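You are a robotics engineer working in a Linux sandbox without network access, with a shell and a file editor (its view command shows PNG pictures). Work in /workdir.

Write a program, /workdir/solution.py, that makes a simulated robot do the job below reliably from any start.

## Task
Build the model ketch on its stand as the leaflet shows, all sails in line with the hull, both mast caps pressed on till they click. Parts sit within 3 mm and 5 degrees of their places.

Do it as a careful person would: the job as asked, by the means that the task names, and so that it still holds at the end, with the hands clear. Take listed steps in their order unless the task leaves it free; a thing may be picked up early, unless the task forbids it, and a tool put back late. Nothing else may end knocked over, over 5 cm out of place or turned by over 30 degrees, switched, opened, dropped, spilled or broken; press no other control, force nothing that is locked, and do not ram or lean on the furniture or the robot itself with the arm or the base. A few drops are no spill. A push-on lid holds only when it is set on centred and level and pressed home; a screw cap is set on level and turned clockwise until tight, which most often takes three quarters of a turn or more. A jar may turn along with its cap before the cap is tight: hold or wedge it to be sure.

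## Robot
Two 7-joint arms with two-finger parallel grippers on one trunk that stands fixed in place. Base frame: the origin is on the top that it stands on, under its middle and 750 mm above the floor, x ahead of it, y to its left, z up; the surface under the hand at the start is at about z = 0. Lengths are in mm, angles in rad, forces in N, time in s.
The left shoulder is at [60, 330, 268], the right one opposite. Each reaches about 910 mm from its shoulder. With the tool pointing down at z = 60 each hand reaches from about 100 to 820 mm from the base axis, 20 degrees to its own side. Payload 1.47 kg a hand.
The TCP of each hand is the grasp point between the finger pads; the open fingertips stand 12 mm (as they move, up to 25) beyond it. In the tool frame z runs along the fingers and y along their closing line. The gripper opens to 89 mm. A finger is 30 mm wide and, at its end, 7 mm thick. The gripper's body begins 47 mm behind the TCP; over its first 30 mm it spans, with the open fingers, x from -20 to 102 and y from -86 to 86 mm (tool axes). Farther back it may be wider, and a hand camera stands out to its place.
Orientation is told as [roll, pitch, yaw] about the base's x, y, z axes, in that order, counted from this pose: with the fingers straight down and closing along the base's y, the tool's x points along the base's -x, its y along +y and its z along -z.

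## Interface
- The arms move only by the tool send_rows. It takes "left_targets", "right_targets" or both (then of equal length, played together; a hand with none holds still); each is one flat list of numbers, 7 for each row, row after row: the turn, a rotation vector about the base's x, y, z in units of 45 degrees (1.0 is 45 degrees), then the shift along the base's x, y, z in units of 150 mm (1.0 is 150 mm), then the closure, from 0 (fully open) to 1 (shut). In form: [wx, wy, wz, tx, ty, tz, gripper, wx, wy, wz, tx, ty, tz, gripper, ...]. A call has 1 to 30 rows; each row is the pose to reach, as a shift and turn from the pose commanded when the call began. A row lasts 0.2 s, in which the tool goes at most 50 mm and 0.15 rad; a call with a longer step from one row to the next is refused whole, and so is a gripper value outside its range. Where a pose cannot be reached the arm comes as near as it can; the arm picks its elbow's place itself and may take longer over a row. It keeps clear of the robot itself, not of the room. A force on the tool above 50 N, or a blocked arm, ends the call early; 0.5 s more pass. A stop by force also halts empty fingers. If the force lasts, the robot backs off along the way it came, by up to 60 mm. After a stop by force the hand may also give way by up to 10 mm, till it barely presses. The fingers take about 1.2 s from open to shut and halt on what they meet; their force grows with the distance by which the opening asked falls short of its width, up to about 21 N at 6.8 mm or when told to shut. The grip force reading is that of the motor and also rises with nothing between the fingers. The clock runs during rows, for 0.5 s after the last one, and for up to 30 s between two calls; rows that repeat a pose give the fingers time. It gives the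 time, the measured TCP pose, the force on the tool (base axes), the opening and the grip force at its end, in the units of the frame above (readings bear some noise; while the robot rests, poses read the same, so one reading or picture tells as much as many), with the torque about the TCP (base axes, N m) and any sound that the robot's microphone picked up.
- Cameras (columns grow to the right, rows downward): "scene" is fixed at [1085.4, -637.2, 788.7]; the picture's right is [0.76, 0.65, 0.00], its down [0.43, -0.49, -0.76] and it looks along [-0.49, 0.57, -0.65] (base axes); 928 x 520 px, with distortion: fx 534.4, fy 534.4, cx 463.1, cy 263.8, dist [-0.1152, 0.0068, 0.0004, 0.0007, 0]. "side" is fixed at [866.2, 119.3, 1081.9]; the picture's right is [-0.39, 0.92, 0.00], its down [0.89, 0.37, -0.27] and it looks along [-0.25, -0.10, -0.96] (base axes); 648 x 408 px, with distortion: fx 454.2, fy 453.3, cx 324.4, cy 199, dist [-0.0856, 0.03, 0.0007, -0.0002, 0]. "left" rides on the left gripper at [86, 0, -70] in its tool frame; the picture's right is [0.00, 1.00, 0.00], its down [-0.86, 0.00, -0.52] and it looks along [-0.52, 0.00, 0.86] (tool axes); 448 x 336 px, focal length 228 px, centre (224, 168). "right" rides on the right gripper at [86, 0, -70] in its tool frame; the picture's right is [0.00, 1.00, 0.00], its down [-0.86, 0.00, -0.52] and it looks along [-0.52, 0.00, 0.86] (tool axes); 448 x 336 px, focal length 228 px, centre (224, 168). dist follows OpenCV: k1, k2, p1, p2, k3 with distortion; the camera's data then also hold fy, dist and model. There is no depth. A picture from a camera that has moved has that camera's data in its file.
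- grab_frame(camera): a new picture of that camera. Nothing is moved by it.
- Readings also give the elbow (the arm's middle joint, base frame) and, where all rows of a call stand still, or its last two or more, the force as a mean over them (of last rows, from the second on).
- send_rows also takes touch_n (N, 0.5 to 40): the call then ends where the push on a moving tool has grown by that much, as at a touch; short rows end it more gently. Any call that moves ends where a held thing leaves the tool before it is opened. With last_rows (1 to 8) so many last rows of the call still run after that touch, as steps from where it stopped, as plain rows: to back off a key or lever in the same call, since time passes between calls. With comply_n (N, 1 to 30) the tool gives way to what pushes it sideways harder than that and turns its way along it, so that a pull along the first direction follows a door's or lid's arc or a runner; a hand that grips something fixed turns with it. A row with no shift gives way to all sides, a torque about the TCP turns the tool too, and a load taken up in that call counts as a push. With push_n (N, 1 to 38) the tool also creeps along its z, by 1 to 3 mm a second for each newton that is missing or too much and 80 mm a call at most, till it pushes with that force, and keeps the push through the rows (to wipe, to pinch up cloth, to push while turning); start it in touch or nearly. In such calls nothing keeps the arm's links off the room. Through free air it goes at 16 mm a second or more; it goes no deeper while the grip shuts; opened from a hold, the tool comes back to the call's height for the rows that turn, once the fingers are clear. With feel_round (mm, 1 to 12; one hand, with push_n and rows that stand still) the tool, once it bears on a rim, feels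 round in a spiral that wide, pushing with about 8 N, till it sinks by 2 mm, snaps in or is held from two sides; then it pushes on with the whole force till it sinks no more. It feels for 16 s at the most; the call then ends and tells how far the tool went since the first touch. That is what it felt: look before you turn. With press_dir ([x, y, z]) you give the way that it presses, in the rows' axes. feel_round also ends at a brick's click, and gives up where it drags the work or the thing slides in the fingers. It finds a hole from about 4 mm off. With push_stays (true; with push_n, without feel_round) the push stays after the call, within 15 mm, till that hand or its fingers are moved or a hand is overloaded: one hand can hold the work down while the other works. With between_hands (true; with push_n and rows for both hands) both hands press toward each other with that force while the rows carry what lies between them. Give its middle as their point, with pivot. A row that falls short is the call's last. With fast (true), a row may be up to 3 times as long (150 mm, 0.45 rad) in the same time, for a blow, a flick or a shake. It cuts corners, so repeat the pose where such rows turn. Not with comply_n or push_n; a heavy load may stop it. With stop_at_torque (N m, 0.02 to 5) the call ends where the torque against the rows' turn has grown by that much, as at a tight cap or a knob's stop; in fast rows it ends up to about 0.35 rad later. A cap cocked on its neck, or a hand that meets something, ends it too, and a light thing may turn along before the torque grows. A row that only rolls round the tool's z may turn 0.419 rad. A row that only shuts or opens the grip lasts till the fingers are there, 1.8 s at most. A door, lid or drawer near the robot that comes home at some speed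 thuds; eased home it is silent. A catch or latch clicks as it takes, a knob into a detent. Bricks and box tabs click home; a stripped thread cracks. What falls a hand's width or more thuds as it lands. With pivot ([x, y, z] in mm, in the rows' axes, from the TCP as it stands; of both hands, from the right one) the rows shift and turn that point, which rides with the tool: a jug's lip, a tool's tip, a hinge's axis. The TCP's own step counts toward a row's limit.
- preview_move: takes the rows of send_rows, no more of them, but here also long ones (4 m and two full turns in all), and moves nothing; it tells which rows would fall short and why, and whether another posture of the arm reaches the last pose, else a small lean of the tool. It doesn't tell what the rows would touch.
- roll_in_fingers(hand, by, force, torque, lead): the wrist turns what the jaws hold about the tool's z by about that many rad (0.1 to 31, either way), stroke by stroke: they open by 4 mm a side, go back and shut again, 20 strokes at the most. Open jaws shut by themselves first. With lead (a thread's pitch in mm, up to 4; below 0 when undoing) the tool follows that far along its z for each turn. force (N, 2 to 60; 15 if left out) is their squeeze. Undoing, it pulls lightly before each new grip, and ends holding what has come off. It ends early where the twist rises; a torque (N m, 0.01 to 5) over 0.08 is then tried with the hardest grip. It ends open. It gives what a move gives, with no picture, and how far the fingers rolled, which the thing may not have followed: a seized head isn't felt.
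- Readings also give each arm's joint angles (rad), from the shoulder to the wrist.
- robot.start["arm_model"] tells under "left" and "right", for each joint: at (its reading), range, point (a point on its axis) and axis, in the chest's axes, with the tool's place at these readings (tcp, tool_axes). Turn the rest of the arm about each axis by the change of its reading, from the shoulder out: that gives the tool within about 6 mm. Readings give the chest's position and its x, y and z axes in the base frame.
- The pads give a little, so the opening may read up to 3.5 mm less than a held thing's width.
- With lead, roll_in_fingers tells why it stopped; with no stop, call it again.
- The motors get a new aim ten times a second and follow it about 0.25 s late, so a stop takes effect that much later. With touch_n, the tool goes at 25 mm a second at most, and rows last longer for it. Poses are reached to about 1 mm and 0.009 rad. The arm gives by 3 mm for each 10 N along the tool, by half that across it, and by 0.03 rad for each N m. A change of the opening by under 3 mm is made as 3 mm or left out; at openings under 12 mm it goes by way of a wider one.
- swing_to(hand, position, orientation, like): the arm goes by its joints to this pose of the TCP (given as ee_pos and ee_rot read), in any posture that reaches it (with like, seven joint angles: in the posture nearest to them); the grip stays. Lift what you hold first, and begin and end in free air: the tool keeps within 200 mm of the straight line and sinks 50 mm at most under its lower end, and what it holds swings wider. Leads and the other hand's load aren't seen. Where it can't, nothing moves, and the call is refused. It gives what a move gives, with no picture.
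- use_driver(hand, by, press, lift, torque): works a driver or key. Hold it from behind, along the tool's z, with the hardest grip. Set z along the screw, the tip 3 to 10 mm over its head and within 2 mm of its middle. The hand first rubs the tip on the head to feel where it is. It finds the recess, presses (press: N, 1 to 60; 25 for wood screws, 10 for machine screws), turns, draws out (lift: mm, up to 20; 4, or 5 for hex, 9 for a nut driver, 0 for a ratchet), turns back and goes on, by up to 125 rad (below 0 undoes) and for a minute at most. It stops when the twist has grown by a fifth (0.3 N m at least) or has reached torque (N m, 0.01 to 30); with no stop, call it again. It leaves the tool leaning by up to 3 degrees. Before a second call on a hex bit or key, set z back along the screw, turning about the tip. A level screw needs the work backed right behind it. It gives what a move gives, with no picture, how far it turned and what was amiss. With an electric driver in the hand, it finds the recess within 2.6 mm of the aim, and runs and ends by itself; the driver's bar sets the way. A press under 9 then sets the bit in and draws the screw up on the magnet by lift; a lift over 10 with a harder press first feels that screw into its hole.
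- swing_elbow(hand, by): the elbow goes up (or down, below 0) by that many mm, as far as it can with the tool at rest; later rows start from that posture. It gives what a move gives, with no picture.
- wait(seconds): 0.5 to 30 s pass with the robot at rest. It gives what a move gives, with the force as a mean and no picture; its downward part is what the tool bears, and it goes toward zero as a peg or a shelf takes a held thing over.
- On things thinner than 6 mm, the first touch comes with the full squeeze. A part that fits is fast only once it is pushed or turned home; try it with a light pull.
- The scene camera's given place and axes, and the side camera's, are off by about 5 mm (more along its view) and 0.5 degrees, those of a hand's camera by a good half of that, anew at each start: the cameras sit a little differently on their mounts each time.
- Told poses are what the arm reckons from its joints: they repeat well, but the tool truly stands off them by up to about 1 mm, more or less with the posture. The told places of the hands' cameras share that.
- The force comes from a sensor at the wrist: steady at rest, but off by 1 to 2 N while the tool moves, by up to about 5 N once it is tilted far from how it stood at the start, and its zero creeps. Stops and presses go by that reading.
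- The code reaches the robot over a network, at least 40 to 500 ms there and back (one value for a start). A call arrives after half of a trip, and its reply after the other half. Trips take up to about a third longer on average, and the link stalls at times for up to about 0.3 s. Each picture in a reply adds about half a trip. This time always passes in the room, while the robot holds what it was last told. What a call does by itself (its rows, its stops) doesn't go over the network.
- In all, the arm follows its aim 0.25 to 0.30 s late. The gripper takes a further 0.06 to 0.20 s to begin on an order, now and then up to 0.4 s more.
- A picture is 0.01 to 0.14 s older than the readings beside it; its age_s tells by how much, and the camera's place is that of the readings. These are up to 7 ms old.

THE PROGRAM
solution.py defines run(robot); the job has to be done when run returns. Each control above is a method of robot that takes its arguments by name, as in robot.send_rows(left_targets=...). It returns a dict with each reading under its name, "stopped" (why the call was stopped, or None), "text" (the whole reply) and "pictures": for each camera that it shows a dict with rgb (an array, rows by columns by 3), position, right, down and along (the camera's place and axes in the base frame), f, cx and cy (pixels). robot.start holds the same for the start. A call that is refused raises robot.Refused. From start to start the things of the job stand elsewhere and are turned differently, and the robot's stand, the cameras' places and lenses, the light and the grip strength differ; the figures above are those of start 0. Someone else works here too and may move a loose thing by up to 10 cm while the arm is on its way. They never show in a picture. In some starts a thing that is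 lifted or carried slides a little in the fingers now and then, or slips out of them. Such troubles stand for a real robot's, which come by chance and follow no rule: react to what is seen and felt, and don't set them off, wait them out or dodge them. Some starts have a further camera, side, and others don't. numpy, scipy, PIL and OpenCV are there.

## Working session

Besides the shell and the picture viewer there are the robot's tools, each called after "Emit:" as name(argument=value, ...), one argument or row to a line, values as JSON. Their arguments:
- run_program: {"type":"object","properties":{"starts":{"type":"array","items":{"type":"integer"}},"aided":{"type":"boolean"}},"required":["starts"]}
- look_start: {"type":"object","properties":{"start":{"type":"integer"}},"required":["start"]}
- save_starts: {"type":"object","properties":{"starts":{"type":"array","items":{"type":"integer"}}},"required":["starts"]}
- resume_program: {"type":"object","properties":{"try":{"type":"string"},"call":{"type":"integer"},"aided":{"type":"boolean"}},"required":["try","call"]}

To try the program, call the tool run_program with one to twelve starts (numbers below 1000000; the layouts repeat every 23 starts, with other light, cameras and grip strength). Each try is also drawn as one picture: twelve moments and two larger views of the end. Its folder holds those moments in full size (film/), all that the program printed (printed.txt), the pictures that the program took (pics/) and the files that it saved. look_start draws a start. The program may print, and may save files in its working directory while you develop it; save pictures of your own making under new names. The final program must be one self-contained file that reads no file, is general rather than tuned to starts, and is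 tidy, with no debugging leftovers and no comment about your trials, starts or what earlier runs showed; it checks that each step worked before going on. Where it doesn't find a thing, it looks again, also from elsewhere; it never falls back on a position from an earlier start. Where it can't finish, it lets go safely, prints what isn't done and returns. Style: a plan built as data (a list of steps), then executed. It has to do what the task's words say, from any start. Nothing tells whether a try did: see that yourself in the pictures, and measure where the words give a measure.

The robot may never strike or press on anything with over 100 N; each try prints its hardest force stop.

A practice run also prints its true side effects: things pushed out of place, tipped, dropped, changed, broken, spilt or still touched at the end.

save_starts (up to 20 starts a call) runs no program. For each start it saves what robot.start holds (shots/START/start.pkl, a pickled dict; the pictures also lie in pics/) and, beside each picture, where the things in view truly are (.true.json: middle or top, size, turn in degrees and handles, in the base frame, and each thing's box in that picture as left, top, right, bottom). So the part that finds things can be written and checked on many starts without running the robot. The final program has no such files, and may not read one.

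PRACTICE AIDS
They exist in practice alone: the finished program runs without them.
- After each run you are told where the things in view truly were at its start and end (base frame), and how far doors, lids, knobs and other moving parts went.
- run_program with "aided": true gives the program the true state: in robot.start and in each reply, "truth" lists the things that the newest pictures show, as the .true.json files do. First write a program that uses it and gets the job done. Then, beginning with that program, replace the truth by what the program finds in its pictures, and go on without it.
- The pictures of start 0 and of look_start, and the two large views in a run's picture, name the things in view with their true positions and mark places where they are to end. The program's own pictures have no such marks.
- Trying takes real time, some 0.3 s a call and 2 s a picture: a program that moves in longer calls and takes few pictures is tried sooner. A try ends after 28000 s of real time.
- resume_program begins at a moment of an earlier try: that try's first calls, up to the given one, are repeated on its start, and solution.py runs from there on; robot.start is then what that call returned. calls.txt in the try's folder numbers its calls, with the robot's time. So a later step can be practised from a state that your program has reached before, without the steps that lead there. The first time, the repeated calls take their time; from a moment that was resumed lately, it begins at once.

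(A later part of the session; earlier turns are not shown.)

Emit:
run_program(
  starts=[0,3,6,8,12,19],
  aided=true,
)

```text
start 0: the program ran to its end; ended at 3001 s after 1666 calls; force stops 0; side effects: none; picture: runs/026_start0/film.png
truly, at the start (base frame, mm): red lower hull middle [675.0, -280.0, 28.0], turned 90.0 degrees; blue upper hull middle [706.0, 162.0, 34.0], turned 100.0 degrees; rudder middle [600.0, -402.0, 49.0], turned 90.0 degrees; bowsprit middle [600.0, 259.0, 25.0], turned -90.0 degrees; deck cabin middle [590.0, -490.0, 15.0], turned 164.0 degrees; lifebuoy middle [646.0, -59.0, 15.0], turned -24.0 degrees; water cask middle [595.0, -200.0, 21.0], turned -97.0 degrees; dinghy middle [542.0, 157.0, 19.0], turned -85.0 degrees; fore hatch middle [581.0, -249.0, 18.0], turned 116.0 degrees; long mast middle [525.0, 345.0, 109.0], turned 90.0 degrees; short mast middle [525.0, -445.0, 71.0], turned 90.0 degrees; large sail middle [410.0, -346.0, 75.0], turned 90.0 degrees; topsail middle [410.0, 306.0, 42.0], turned 90.0 degrees; small sail middle [495.0, -349.0, 63.0], turned 90.0 degrees; foresail middle [490.0, 238.0, 84.0], turned 90.0 degrees; mast cap middle [708.0, -43.0, 18.0], turned -34.0 degrees
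truly, at the end (base frame, mm): red lower hull middle [500.0, -62.0, 58.0], turned 91.0 degrees; blue upper hull middle [410.0, -64.0, 41.0], turned 94.0 degrees; rudder middle [502.0, -224.0, 40.0], turned -90.0 degrees; bowsprit middle [600.0, 260.0, 25.0], turned -24.0 degrees; deck cabin middle [529.0, -391.0, 26.0], turned -53.0 degrees; lifebuoy middle [646.0, -59.0, 15.0], turned -24.0 degrees; water cask middle [595.0, -200.0, 21.0], turned -97.0 degrees; dinghy middle [576.0, 159.0, 19.0], turned 150.0 degrees; fore hatch middle [581.0, -249.0, 18.0], turned 116.0 degrees; long mast middle [525.0, 345.0, 109.0], turned 90.0 degrees; short mast middle [525.0, -445.0, 71.0], turned 90.0 degrees; large sail middle [410.0, -346.0, 75.0], turned 90.0 degrees; topsail middle [410.0, 307.0, 41.0], turned 90.0 degrees; small sail middle [495.0, -348.0, 62.0], turned 90.0 degrees; foresail middle [490.0, 239.0, 84.0], turned 90.0 degrees; mast cap middle [708.0, -43.0, 18.0], turned -34.0 degrees
[358 t336 c158 v30] SETBACK the cabin slipped out
[519 t609 c346 v63] SETBACK the rudder does not sit right
[561 t672 c395 v74] SETBACK the rudder does not sit right
[823 t1119 c640 v119] SETBACK no grasp serves for the rudder
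[1275 t1905 c1074 v198] SETBACK the rudder is nowhere to be seen
[1579 t2490 c1391 v258] SETBACK the rudder is nowhere to be seen
[1682 t2693 c1500 v277] SETBACK no grasp serves for the rudder
[1850 t2995 c1663 v309] SETBACK the grip missed the rudder
Stopped: the grip missed the rudder. Not done: fit rudder, fit bowsprit, fit cask, fit hatch, fit dinghy, fit cabin, fit lifebuoy, fit short mast, fit long mast, fit small sail, fit large sail, fit topsail, fit foresail, fit mizzen cap, press mizzen cap, fit main cap, press main cap, check rudder, check bowsprit, check cask, check hatch, check dinghy, check cabin, check lifebuoy, check foresail, trim large sail, trim topsail, trim small sail

start 3: the program ran to its end; ended at 3378 s after 2130 calls; force stops 0; side effects: none; picture: runs/026_start3/film.png
truly, at the start (base frame, mm): red lower hull middle [725.0, -380.0, 28.0], turned 90.0 degrees; blue upper hull middle [760.0, 197.0, 34.0], turned 88.0 degrees; rudder middle [650.0, -502.0, 49.0], turned 90.0 degrees; bowsprit middle [650.0, 159.0, 25.0], turned -92.0 degrees; deck cabin middle [604.0, -370.0, 25.0], turned -78.0 degrees; lifebuoy middle [722.0, -202.0, 15.0], turned 163.0 degrees; water cask middle [756.0, -64.0, 21.0], turned 1.0 degrees; dinghy middle [761.0, -136.0, 19.0], turned 165.0 degrees; fore hatch middle [675.0, -154.0, 18.0], turned -110.0 degrees; long mast middle [575.0, 245.0, 109.0], turned 90.0 degrees; short mast middle [575.0, -545.0, 71.0], turned 90.0 degrees; large sail middle [460.0, -446.0, 75.0], turned 90.0 degrees; topsail middle [460.0, 206.0, 42.0], turned 90.0 degrees; small sail middle [545.0, -449.0, 63.0], turned 90.0 degrees; foresail middle [540.0, 138.0, 84.0], turned 90.0 degrees; mast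 cap middle [689.0, 51.0, 18.0], turned -27.0 degrees
truly, at the end (base frame, mm): red lower hull middle [555.0, -160.0, 58.0], turned 94.0 degrees; blue upper hull middle [554.0, -160.0, 88.0], turned 95.0 degrees; rudder middle [545.0, -347.0, 45.0], turned -99.0 degrees; bowsprit middle [650.0, 160.0, 25.0], turned -32.0 degrees; deck cabin middle [604.0, -370.0, 25.0], turned -78.0 degrees; lifebuoy middle [722.0, -202.0, 15.0], turned 163.0 degrees; water cask middle [756.0, -64.0, 21.0], turned 1.0 degrees; dinghy middle [761.0, -136.0, 19.0], turned 165.0 degrees; fore hatch middle [675.0, -154.0, 18.0], turned -110.0 degrees; long mast middle [575.0, 245.0, 109.0], turned 90.0 degrees; short mast middle [575.0, -545.0, 71.0], turned 90.0 degrees; large sail middle [460.0, -446.0, 75.0], turned 90.0 degrees; topsail middle [460.0, 206.0, 41.0], turned 90.0 degrees; small sail middle [545.0, -449.0, 62.0], turned 90.0 degrees; foresail middle [540.0, 139.0, 84.0], turned 90.0 degrees; mast cap middle [689.0, 51.0, 18.0], turned -27.0 degrees
[423 t465 c317 v58] SETBACK the rudder does not sit right
[628 t867 c568 v103] SETBACK the grip missed the rudder
[1090 t1656 c1058 v185] SETBACK the rudder is nowhere to be seen
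[1399 t2226 c1398 v245] SETBACK the rudder is nowhere to be seen
[1617 t2637 c1668 v292] SETBACK no grasp serves for the rudder
[1640 t2670 c1689 v296] SETBACK no grasp serves for the rudder
[2017 t3363 c2123 v376] SETBACK the rudder is nowhere to be seen
Stopped: the rudder is nowhere to be seen. Not done: fit rudder, fit bowsprit, fit cask, fit hatch, fit dinghy, fit cabin, fit lifebuoy, fit short mast, fit long mast, fit small sail, fit large sail, fit topsail, fit foresail, fit mizzen cap, press mizzen cap, fit main cap, press main cap, check rudder, check bowsprit, check cask, check hatch, check dinghy, check cabin, check lifebuoy, check foresail, trim large sail, trim topsail, trim small sail

start 6: the program ran to its end; ended at 1264 s after 787 calls; force stops 0; side effects: none; picture: runs/026_start6/film.png
truly, at the start (base frame, mm): red lower hull middle [625.0, -330.0, 28.0], turned 90.0 degrees; blue upper hull middle [659.0, 64.0, 34.0], turned -89.0 degrees; rudder middle [550.0, -452.0, 49.0], turned 90.0 degrees; bowsprit middle [550.0, 209.0, 25.0], turned -87.0 degrees; deck cabin middle [437.0, -512.0, 25.0], turned 92.0 degrees; lifebuoy middle [481.0, -263.0, 15.0], turned 64.0 degrees; water cask middle [694.0, -272.0, 8.0], turned -92.0 degrees; dinghy middle [684.0, -155.0, 15.0], turned 1.0 degrees; fore hatch middle [538.0, -120.0, 18.0], turned -167.0 degrees; long mast middle [475.0, 295.0, 109.0], turned 90.0 degrees; short mast middle [475.0, -495.0, 71.0], turned 90.0 degrees; large sail middle [360.0, -396.0, 75.0], turned 90.0 degrees; topsail middle [360.0, 256.0, 42.0], turned 90.0 degrees; small sail middle [445.0, -399.0, 63.0], turned 90.0 degrees; foresail middle [440.0, 188.0, 84.0], turned 90.0 degrees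; mast cap middle [571.0, -50.0, 18.0], turned 148.0 degrees
truly, at the end (base frame, mm): red lower hull middle [452.0, -110.0, 58.0], turned 92.0 degrees; blue upper hull middle [452.0, -109.0, 88.0], turned 92.0 degrees; rudder middle [451.0, -257.0, 79.0], turned 87.0 degrees; bowsprit middle [550.0, 210.0, 25.0], turned -30.0 degrees; deck cabin middle [437.0, -512.0, 25.0], turned 92.0 degrees; lifebuoy middle [526.0, -255.0, 15.0], turned -9.0 degrees; water cask middle [527.0, -333.0, 18.0], turned -15.0 degrees; dinghy middle [684.0, -155.0, 15.0], turned 0.0 degrees; fore hatch middle [538.0, -120.0, 18.0], turned -167.0 degrees; long mast middle [475.0, 295.0, 109.0], turned 90.0 degrees; short mast middle [475.0, -495.0, 71.0], turned 90.0 degrees; large sail middle [364.0, -396.0, 75.0], turned 94.0 degrees; topsail middle [360.0, 256.0, 41.0], turned 90.0 degrees; small sail middle [445.0, -399.0, 62.0], turned 90.0 degrees; foresail middle [440.0, 189.0, 84.0], turned 90.0 degrees; mast cap middle [571.0, -50.0, 18.0], turned 148.0 degrees
[312 t218 c104 v21] SETBACK the cask is not to be seen under the hand
[569 t518 c258 v47] SETBACK the fingers met something beside the main cap
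[821 t826 c485 v87] SETBACK the rudder does not sit right
[875 t908 c542 v99] SETBACK the rudder is not to be seen under the hand
[972 t1053 c646 v116] SETBACK the grip missed the rudder
[1011 t1110 c682 v122] SETBACK the rudder is not to be seen under the hand
[1054 t1177 c726 v129] SETBACK the grip missed the rudder
[1070 t1207 c748 v132] SETBACK the rudder is not to be seen under the hand
[1096 t1248 c778 v137] SETBACK the grip missed the rudder
Stopped: the grip missed the rudder. Not done: fit rudder, fit bowsprit, fit cask, fit hatch, fit dinghy, fit cabin, fit lifebuoy, fit short mast, fit long mast, fit small sail, fit large sail, fit topsail, fit foresail, fit mizzen cap, press mizzen cap, fit main cap, press main cap, check rudder, check bowsprit, check cask, check hatch, check dinghy, check cabin, check lifebuoy, check foresail, trim large sail, trim topsail, trim small sail

start 8: the program ran to its end; ended at 2152 s after 1468 calls; force stops 0; side effects: none; picture: runs/026_start8/film.png
truly, at the start (base frame, mm): red lower hull middle [625.0, -330.0, 28.0], turned 90.0 degrees; blue upper hull middle [683.0, 77.0, 31.0], turned -92.0 degrees; rudder middle [550.0, -452.0, 49.0], turned 90.0 degrees; bowsprit middle [550.0, 209.0, 25.0], turned -75.0 degrees; deck cabin middle [527.0, -306.0, 25.0], turned -30.0 degrees; lifebuoy middle [644.0, -146.0, 15.0], turned -29.0 degrees; water cask middle [484.0, -243.0, 21.0], turned -105.0 degrees; dinghy middle [596.0, 120.0, 19.0], turned 56.0 degrees; fore hatch middle [474.0, 63.0, 18.0], turned 113.0 degrees; long mast middle [475.0, 295.0, 109.0], turned 90.0 degrees; short mast middle [475.0, -495.0, 71.0], turned 90.0 degrees; large sail middle [360.0, -396.0, 75.0], turned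 90.0 degrees; topsail middle [360.0, 256.0, 42.0], turned 90.0 degrees; small sail middle [445.0, -399.0, 63.0], turned 90.0 degrees; foresail middle [440.0, 188.0, 84.0], turned 90.0 degrees; mast cap middle [540.0, -208.0, 18.0], turned -34.0 degrees
truly, at the end (base frame, mm): red lower hull middle [451.0, -110.0, 58.0], turned 91.0 degrees; blue upper hull middle [451.0, -110.0, 88.0], turned 90.0 degrees; rudder middle [452.0, -260.0, 78.0], turned 90.0 degrees; bowsprit middle [450.0, 52.0, 91.0], turned -150.0 degrees; deck cabin middle [527.0, -306.0, 25.0], turned -30.0 degrees; lifebuoy middle [644.0, -146.0, 15.0], turned -29.0 degrees; water cask middle [451.0, -144.0, 97.0], turned -61.0 degrees; dinghy middle [596.0, 120.0, 19.0], turned 56.0 degrees; fore hatch middle [450.0, -39.0, 94.0], turned 0.0 degrees; long mast middle [475.0, 295.0, 109.0], turned 90.0 degrees; short mast middle [475.0, -495.0, 71.0], turned 90.0 degrees; large sail middle [360.0, -396.0, 75.0], turned 90.0 degrees; topsail middle [360.0, 256.0, 41.0], turned 90.0 degrees; small sail middle [445.0, -399.0, 62.0], turned 90.0 degrees; foresail middle [440.0, 189.0, 84.0], turned 90.0 degrees; mast cap middle [540.0, -208.0, 18.0], turned -34.0 degrees
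[625 t607 c396 v71] SETBACK the fingers met something beside the cask
[787 t765 c507 v93] SETBACK the hatch does not sit right
[937 t1014 c682 v128] SETBACK the hatch is nowhere to be seen
[1074 t1245 c847 v160] SETBACK the hatch is nowhere to be seen
[1208 t1479 c1006 v191] SETBACK the hatch is nowhere to be seen
[1331 t1696 c1153 v223] SETBACK the hatch is nowhere to be seen
[1453 t1906 c1301 v254] SETBACK the hatch is nowhere to be seen
[1573 t2141 c1465 v286] SETBACK the hatch is nowhere to be seen
Stopped: the hatch is nowhere to be seen. Not done: fit hatch, fit dinghy, fit cabin, fit lifebuoy, fit short mast, fit long mast, fit small sail, fit large sail, fit topsail, fit foresail, fit mizzen cap, press mizzen cap, fit main cap, press main cap, check rudder, check bowsprit, check cask, check hatch, check dinghy, check cabin, check lifebuoy, check foresail, trim large sail, trim topsail, trim small sail

start 12: the program ran to its end; ended at 3419 s after 2272 calls; force stops 1, the hardest at 50 N; side effects: none; picture: runs/026_start12/film.png
truly, at the start (base frame, mm): red lower hull middle [675.0, -280.0, 28.0], turned 90.0 degrees; blue upper hull middle [675.0, 180.0, 34.0], turned 90.0 degrees; rudder middle [600.0, -402.0, 49.0], turned 90.0 degrees; bowsprit middle [600.0, 259.0, 25.0], turned -78.0 degrees; deck cabin middle [458.0, -437.0, 25.0], turned -26.0 degrees; lifebuoy middle [686.0, -42.0, 15.0], turned 169.0 degrees; water cask middle [571.0, -27.0, 21.0], turned 109.0 degrees; dinghy middle [730.0, -67.0, 13.0], turned 93.0 degrees; fore hatch middle [570.0, -122.0, 18.0], turned -10.0 degrees; long mast middle [525.0, 345.0, 109.0], turned 90.0 degrees; short mast middle [525.0, -445.0, 71.0], turned 90.0 degrees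; large sail middle [410.0, -346.0, 75.0], turned 90.0 degrees; topsail middle [410.0, 306.0, 42.0], turned 90.0 degrees; small sail middle [495.0, -349.0, 63.0], turned 90.0 degrees; foresail middle [490.0, 238.0, 84.0], turned 90.0 degrees; mast cap middle [568.0, 151.0, 18.0], turned 29.0 degrees
truly, at the end (base frame, mm): red lower hull middle [506.0, -60.0, 58.0], turned 94.0 degrees; blue upper hull middle [506.0, -60.0, 88.0], turned 94.0 degrees; rudder middle [437.0, -215.0, 15.0], turned -135.0 degrees; bowsprit middle [603.0, 260.0, 25.0], turned -25.0 degrees; deck cabin middle [458.0, -436.0, 25.0], turned -26.0 degrees; lifebuoy middle [688.0, -42.0, 15.0], turned 168.0 degrees; water cask middle [573.0, -27.0, 21.0], turned 109.0 degrees; dinghy middle [577.0, -258.0, 19.0], turned 30.0 degrees; fore hatch middle [572.0, -122.0, 18.0], turned -10.0 degrees; long mast middle [529.0, 346.0, 109.0], turned 90.0 degrees; short mast middle [525.0, -444.0, 71.0], turned 90.0 degrees; large sail middle [411.0, -345.0, 75.0], turned 90.0 degrees; topsail middle [413.0, 308.0, 41.0], turned 88.0 degrees; small sail middle [496.0, -348.0, 62.0], turned 90.0 degrees; foresail middle [493.0, 239.0, 84.0], turned 90.0 degrees; mast cap middle [572.0, 152.0, 18.0], turned 36.0 degrees
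[472 t530 c365 v64] SETBACK the rudder does not sit right
[801 t1124 c758 v135] SETBACK the rudder is not to be seen under the hand
[1283 t1910 c1270 v225] SETBACK the rudder is nowhere to be seen
[1349 t2015 c1342 v239] SETBACK no grasp serves for the rudder
[1755 t2739 c1813 v321] SETBACK the rudder is nowhere to be seen
[1808 t2833 c1875 v333] SETBACK no grasp serves for the rudder
[2132 t3413 c2267 v402] SETBACK stopped on the way: stopped in row 8 (left hand): the force on the tool passed
Stopped: stopped on the way: stopped in row 8 (left hand): the force on the tool passed its limit at 50 N (the readings are from after the stop); the commanded pose is now the measured one. Not done: fit rudder, fit bowsprit, fit cask, fit hatch, fit dinghy, fit cabin, fit lifebuoy, fit short mast, fit long mast, fit small sail, fit large sail, fit topsail, fit foresail, fit mizzen cap, press mizzen cap, fit main cap, press main cap, check rudder, check bowsprit, check cask, check hatch, check dinghy, check cabin, check lifebuoy, check foresail, trim large sail, trim topsail, trim small sail

start 19: the program ran to its end; ended at 3727 s after 2146 calls; force stops 0; side effects: none; picture: runs/026_start19/film.png
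truly, at the start (base frame, mm): red lower hull middle [725.0, -280.0, 28.0], turned 90.0 degrees; blue upper hull middle [769.0, 217.0, 34.0], turned 90.0 degrees; rudder middle [650.0, -402.0, 49.0], turned 90.0 degrees; bowsprit middle [650.0, 259.0, 25.0], turned -94.0 degrees; deck cabin middle [722.0, -484.0, 21.0], turned -84.0 degrees; lifebuoy middle [596.0, 67.0, 15.0], turned 40.0 degrees; water cask middle [719.0, -52.0, 21.0], turned -46.0 degrees; dinghy middle [614.0, -253.0, 19.0], turned -169.0 degrees; fore hatch middle [711.0, -11.0, 18.0], turned -88.0 degrees; long mast middle [575.0, 345.0, 109.0], turned 90.0 degrees; short mast middle [575.0, -445.0, 71.0], turned 90.0 degrees; large sail middle [460.0, -346.0, 75.0], turned 90.0 degrees; topsail middle [460.0, 306.0, 42.0], turned 90.0 degrees; small sail middle [545.0, -349.0, 63.0], turned 90.0 degrees; foresail middle [540.0, 238.0, 84.0], turned 90.0 degrees; mast cap middle [620.0, 243.0, 18.0], turned 144.0 degrees
truly, at the end (base frame, mm): red lower hull middle [550.0, -59.0, 58.0], turned 90.0 degrees; blue upper hull middle [654.0, -86.0, 32.0], turned 81.0 degrees; rudder middle [650.0, -402.0, 49.0], turned 90.0 degrees; bowsprit middle [650.0, 260.0, 25.0], turned -38.0 degrees; deck cabin middle [722.0, -485.0, 20.0], turned -85.0 degrees; lifebuoy middle [596.0, 67.0, 15.0], turned 40.0 degrees; water cask middle [719.0, -52.0, 21.0], turned -46.0 degrees; dinghy middle [616.0, -266.0, 19.0], turned -166.0 degrees; fore hatch middle [711.0, -11.0, 18.0], turned -88.0 degrees; long mast middle [575.0, 345.0, 109.0], turned 90.0 degrees; short mast middle [575.0, -445.0, 71.0], turned 90.0 degrees; large sail middle [460.0, -346.0, 75.0], turned 90.0 degrees; topsail middle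 [460.0, 306.0, 41.0], turned 90.0 degrees; small sail middle [545.0, -349.0, 62.0], turned 90.0 degrees; foresail middle [540.0, 239.0, 84.0], turned 90.0 degrees; mast cap middle [620.0, 243.0, 18.0], turned 144.0 degrees
[318 t294 c158 v29] SETBACK the red hull slipped out
[399 t444 c279 v54] SETBACK the blue hull does not sit right
[821 t1119 c658 v130] SETBACK the blue hull is nowhere to be seen
[1184 t1640 c951 v190] SETBACK the blue hull is nowhere to be seen
[1536 t2202 c1269 v252] SETBACK the blue hull is nowhere to be seen
[1761 t2564 c1487 v296] SETBACK no grasp serves for the blue hull
[2159 t3205 c1853 v370] SETBACK the blue hull is nowhere to be seen
[2463 t3712 c2138 v429] SETBACK the blue hull is nowhere to be seen
Stopped: the blue hull is nowhere to be seen. Not done: fit blue hull, fit rudder, fit bowsprit, fit cask, fit hatch, fit dinghy, fit cabin, fit lifebuoy, fit short mast, fit long mast, fit small sail, fit large sail, fit topsail, fit foresail, fit mizzen cap, press mizzen cap, fit main cap, press main cap, check rudder, check bowsprit, check cask, check hatch, check dinghy, check cabin, check lifebuoy, check foresail, trim large sail, trim topsail, trim small sail
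```

```bash
cd /workdir; ls; ls dev; wc -l dev/p*.py dev/d1.py
```

```text
__pycache__
all_truth.txt
dev
dev_bak1
pics
runs
shots
solution.py
start0
v
b.sh
d1.py
devlib.py
dims.pkl
e1.py
e2.py
e3.py
e4.py
e5.py
e6.py
geo.py
kin0.py
lib0.py
m1.py
m10.py
m11.py
m12.py
m13.py
m14.py
m15.py
m16.py
m17.py
m18.py
m19.py
m2.py
m20.py
m21.py
m22.py
m23.py
m24.py
m25.py
m3.py
m4.py
m5.py
m6.py
m7.py
m8.py
m9.py
meas.py
mk.sh
mount1.pkl
mount7.pkl
mounts13.pkl
mounts8.pkl
o1.txt
o2.txt
old_p2.py
p1_core.py
p2_parts.py
p3_view.py
p4_fit.py
p5_arm.py
p6_plan.py
p7_find.py
p8_job.py
p9_do.py
poses.pkl
show.py
showlog.py
t1.py
t10.py
t11.py
t12.py
t13.py
t14.py
t15.py
t16.py
t17.py
t18.py
t19.py
t2.py
t20.py
t21.py
t22.py
t3.py
t4.py
t5.py
t6.py
t7.py
t7lib.py
t8.py
t9.py
tile.py
x.py
   235 dev/p1_core.py
   181 dev/p2_parts.py
   175 dev/p3_view.py
   110 dev/p4_fit.py
   152 dev/p5_arm.py
   266 dev/p6_plan.py
   206 dev/p7_find.py
   337 dev/p8_job.py
   383 dev/p9_do.py
    57 dev/d1.py
  2102 total
```

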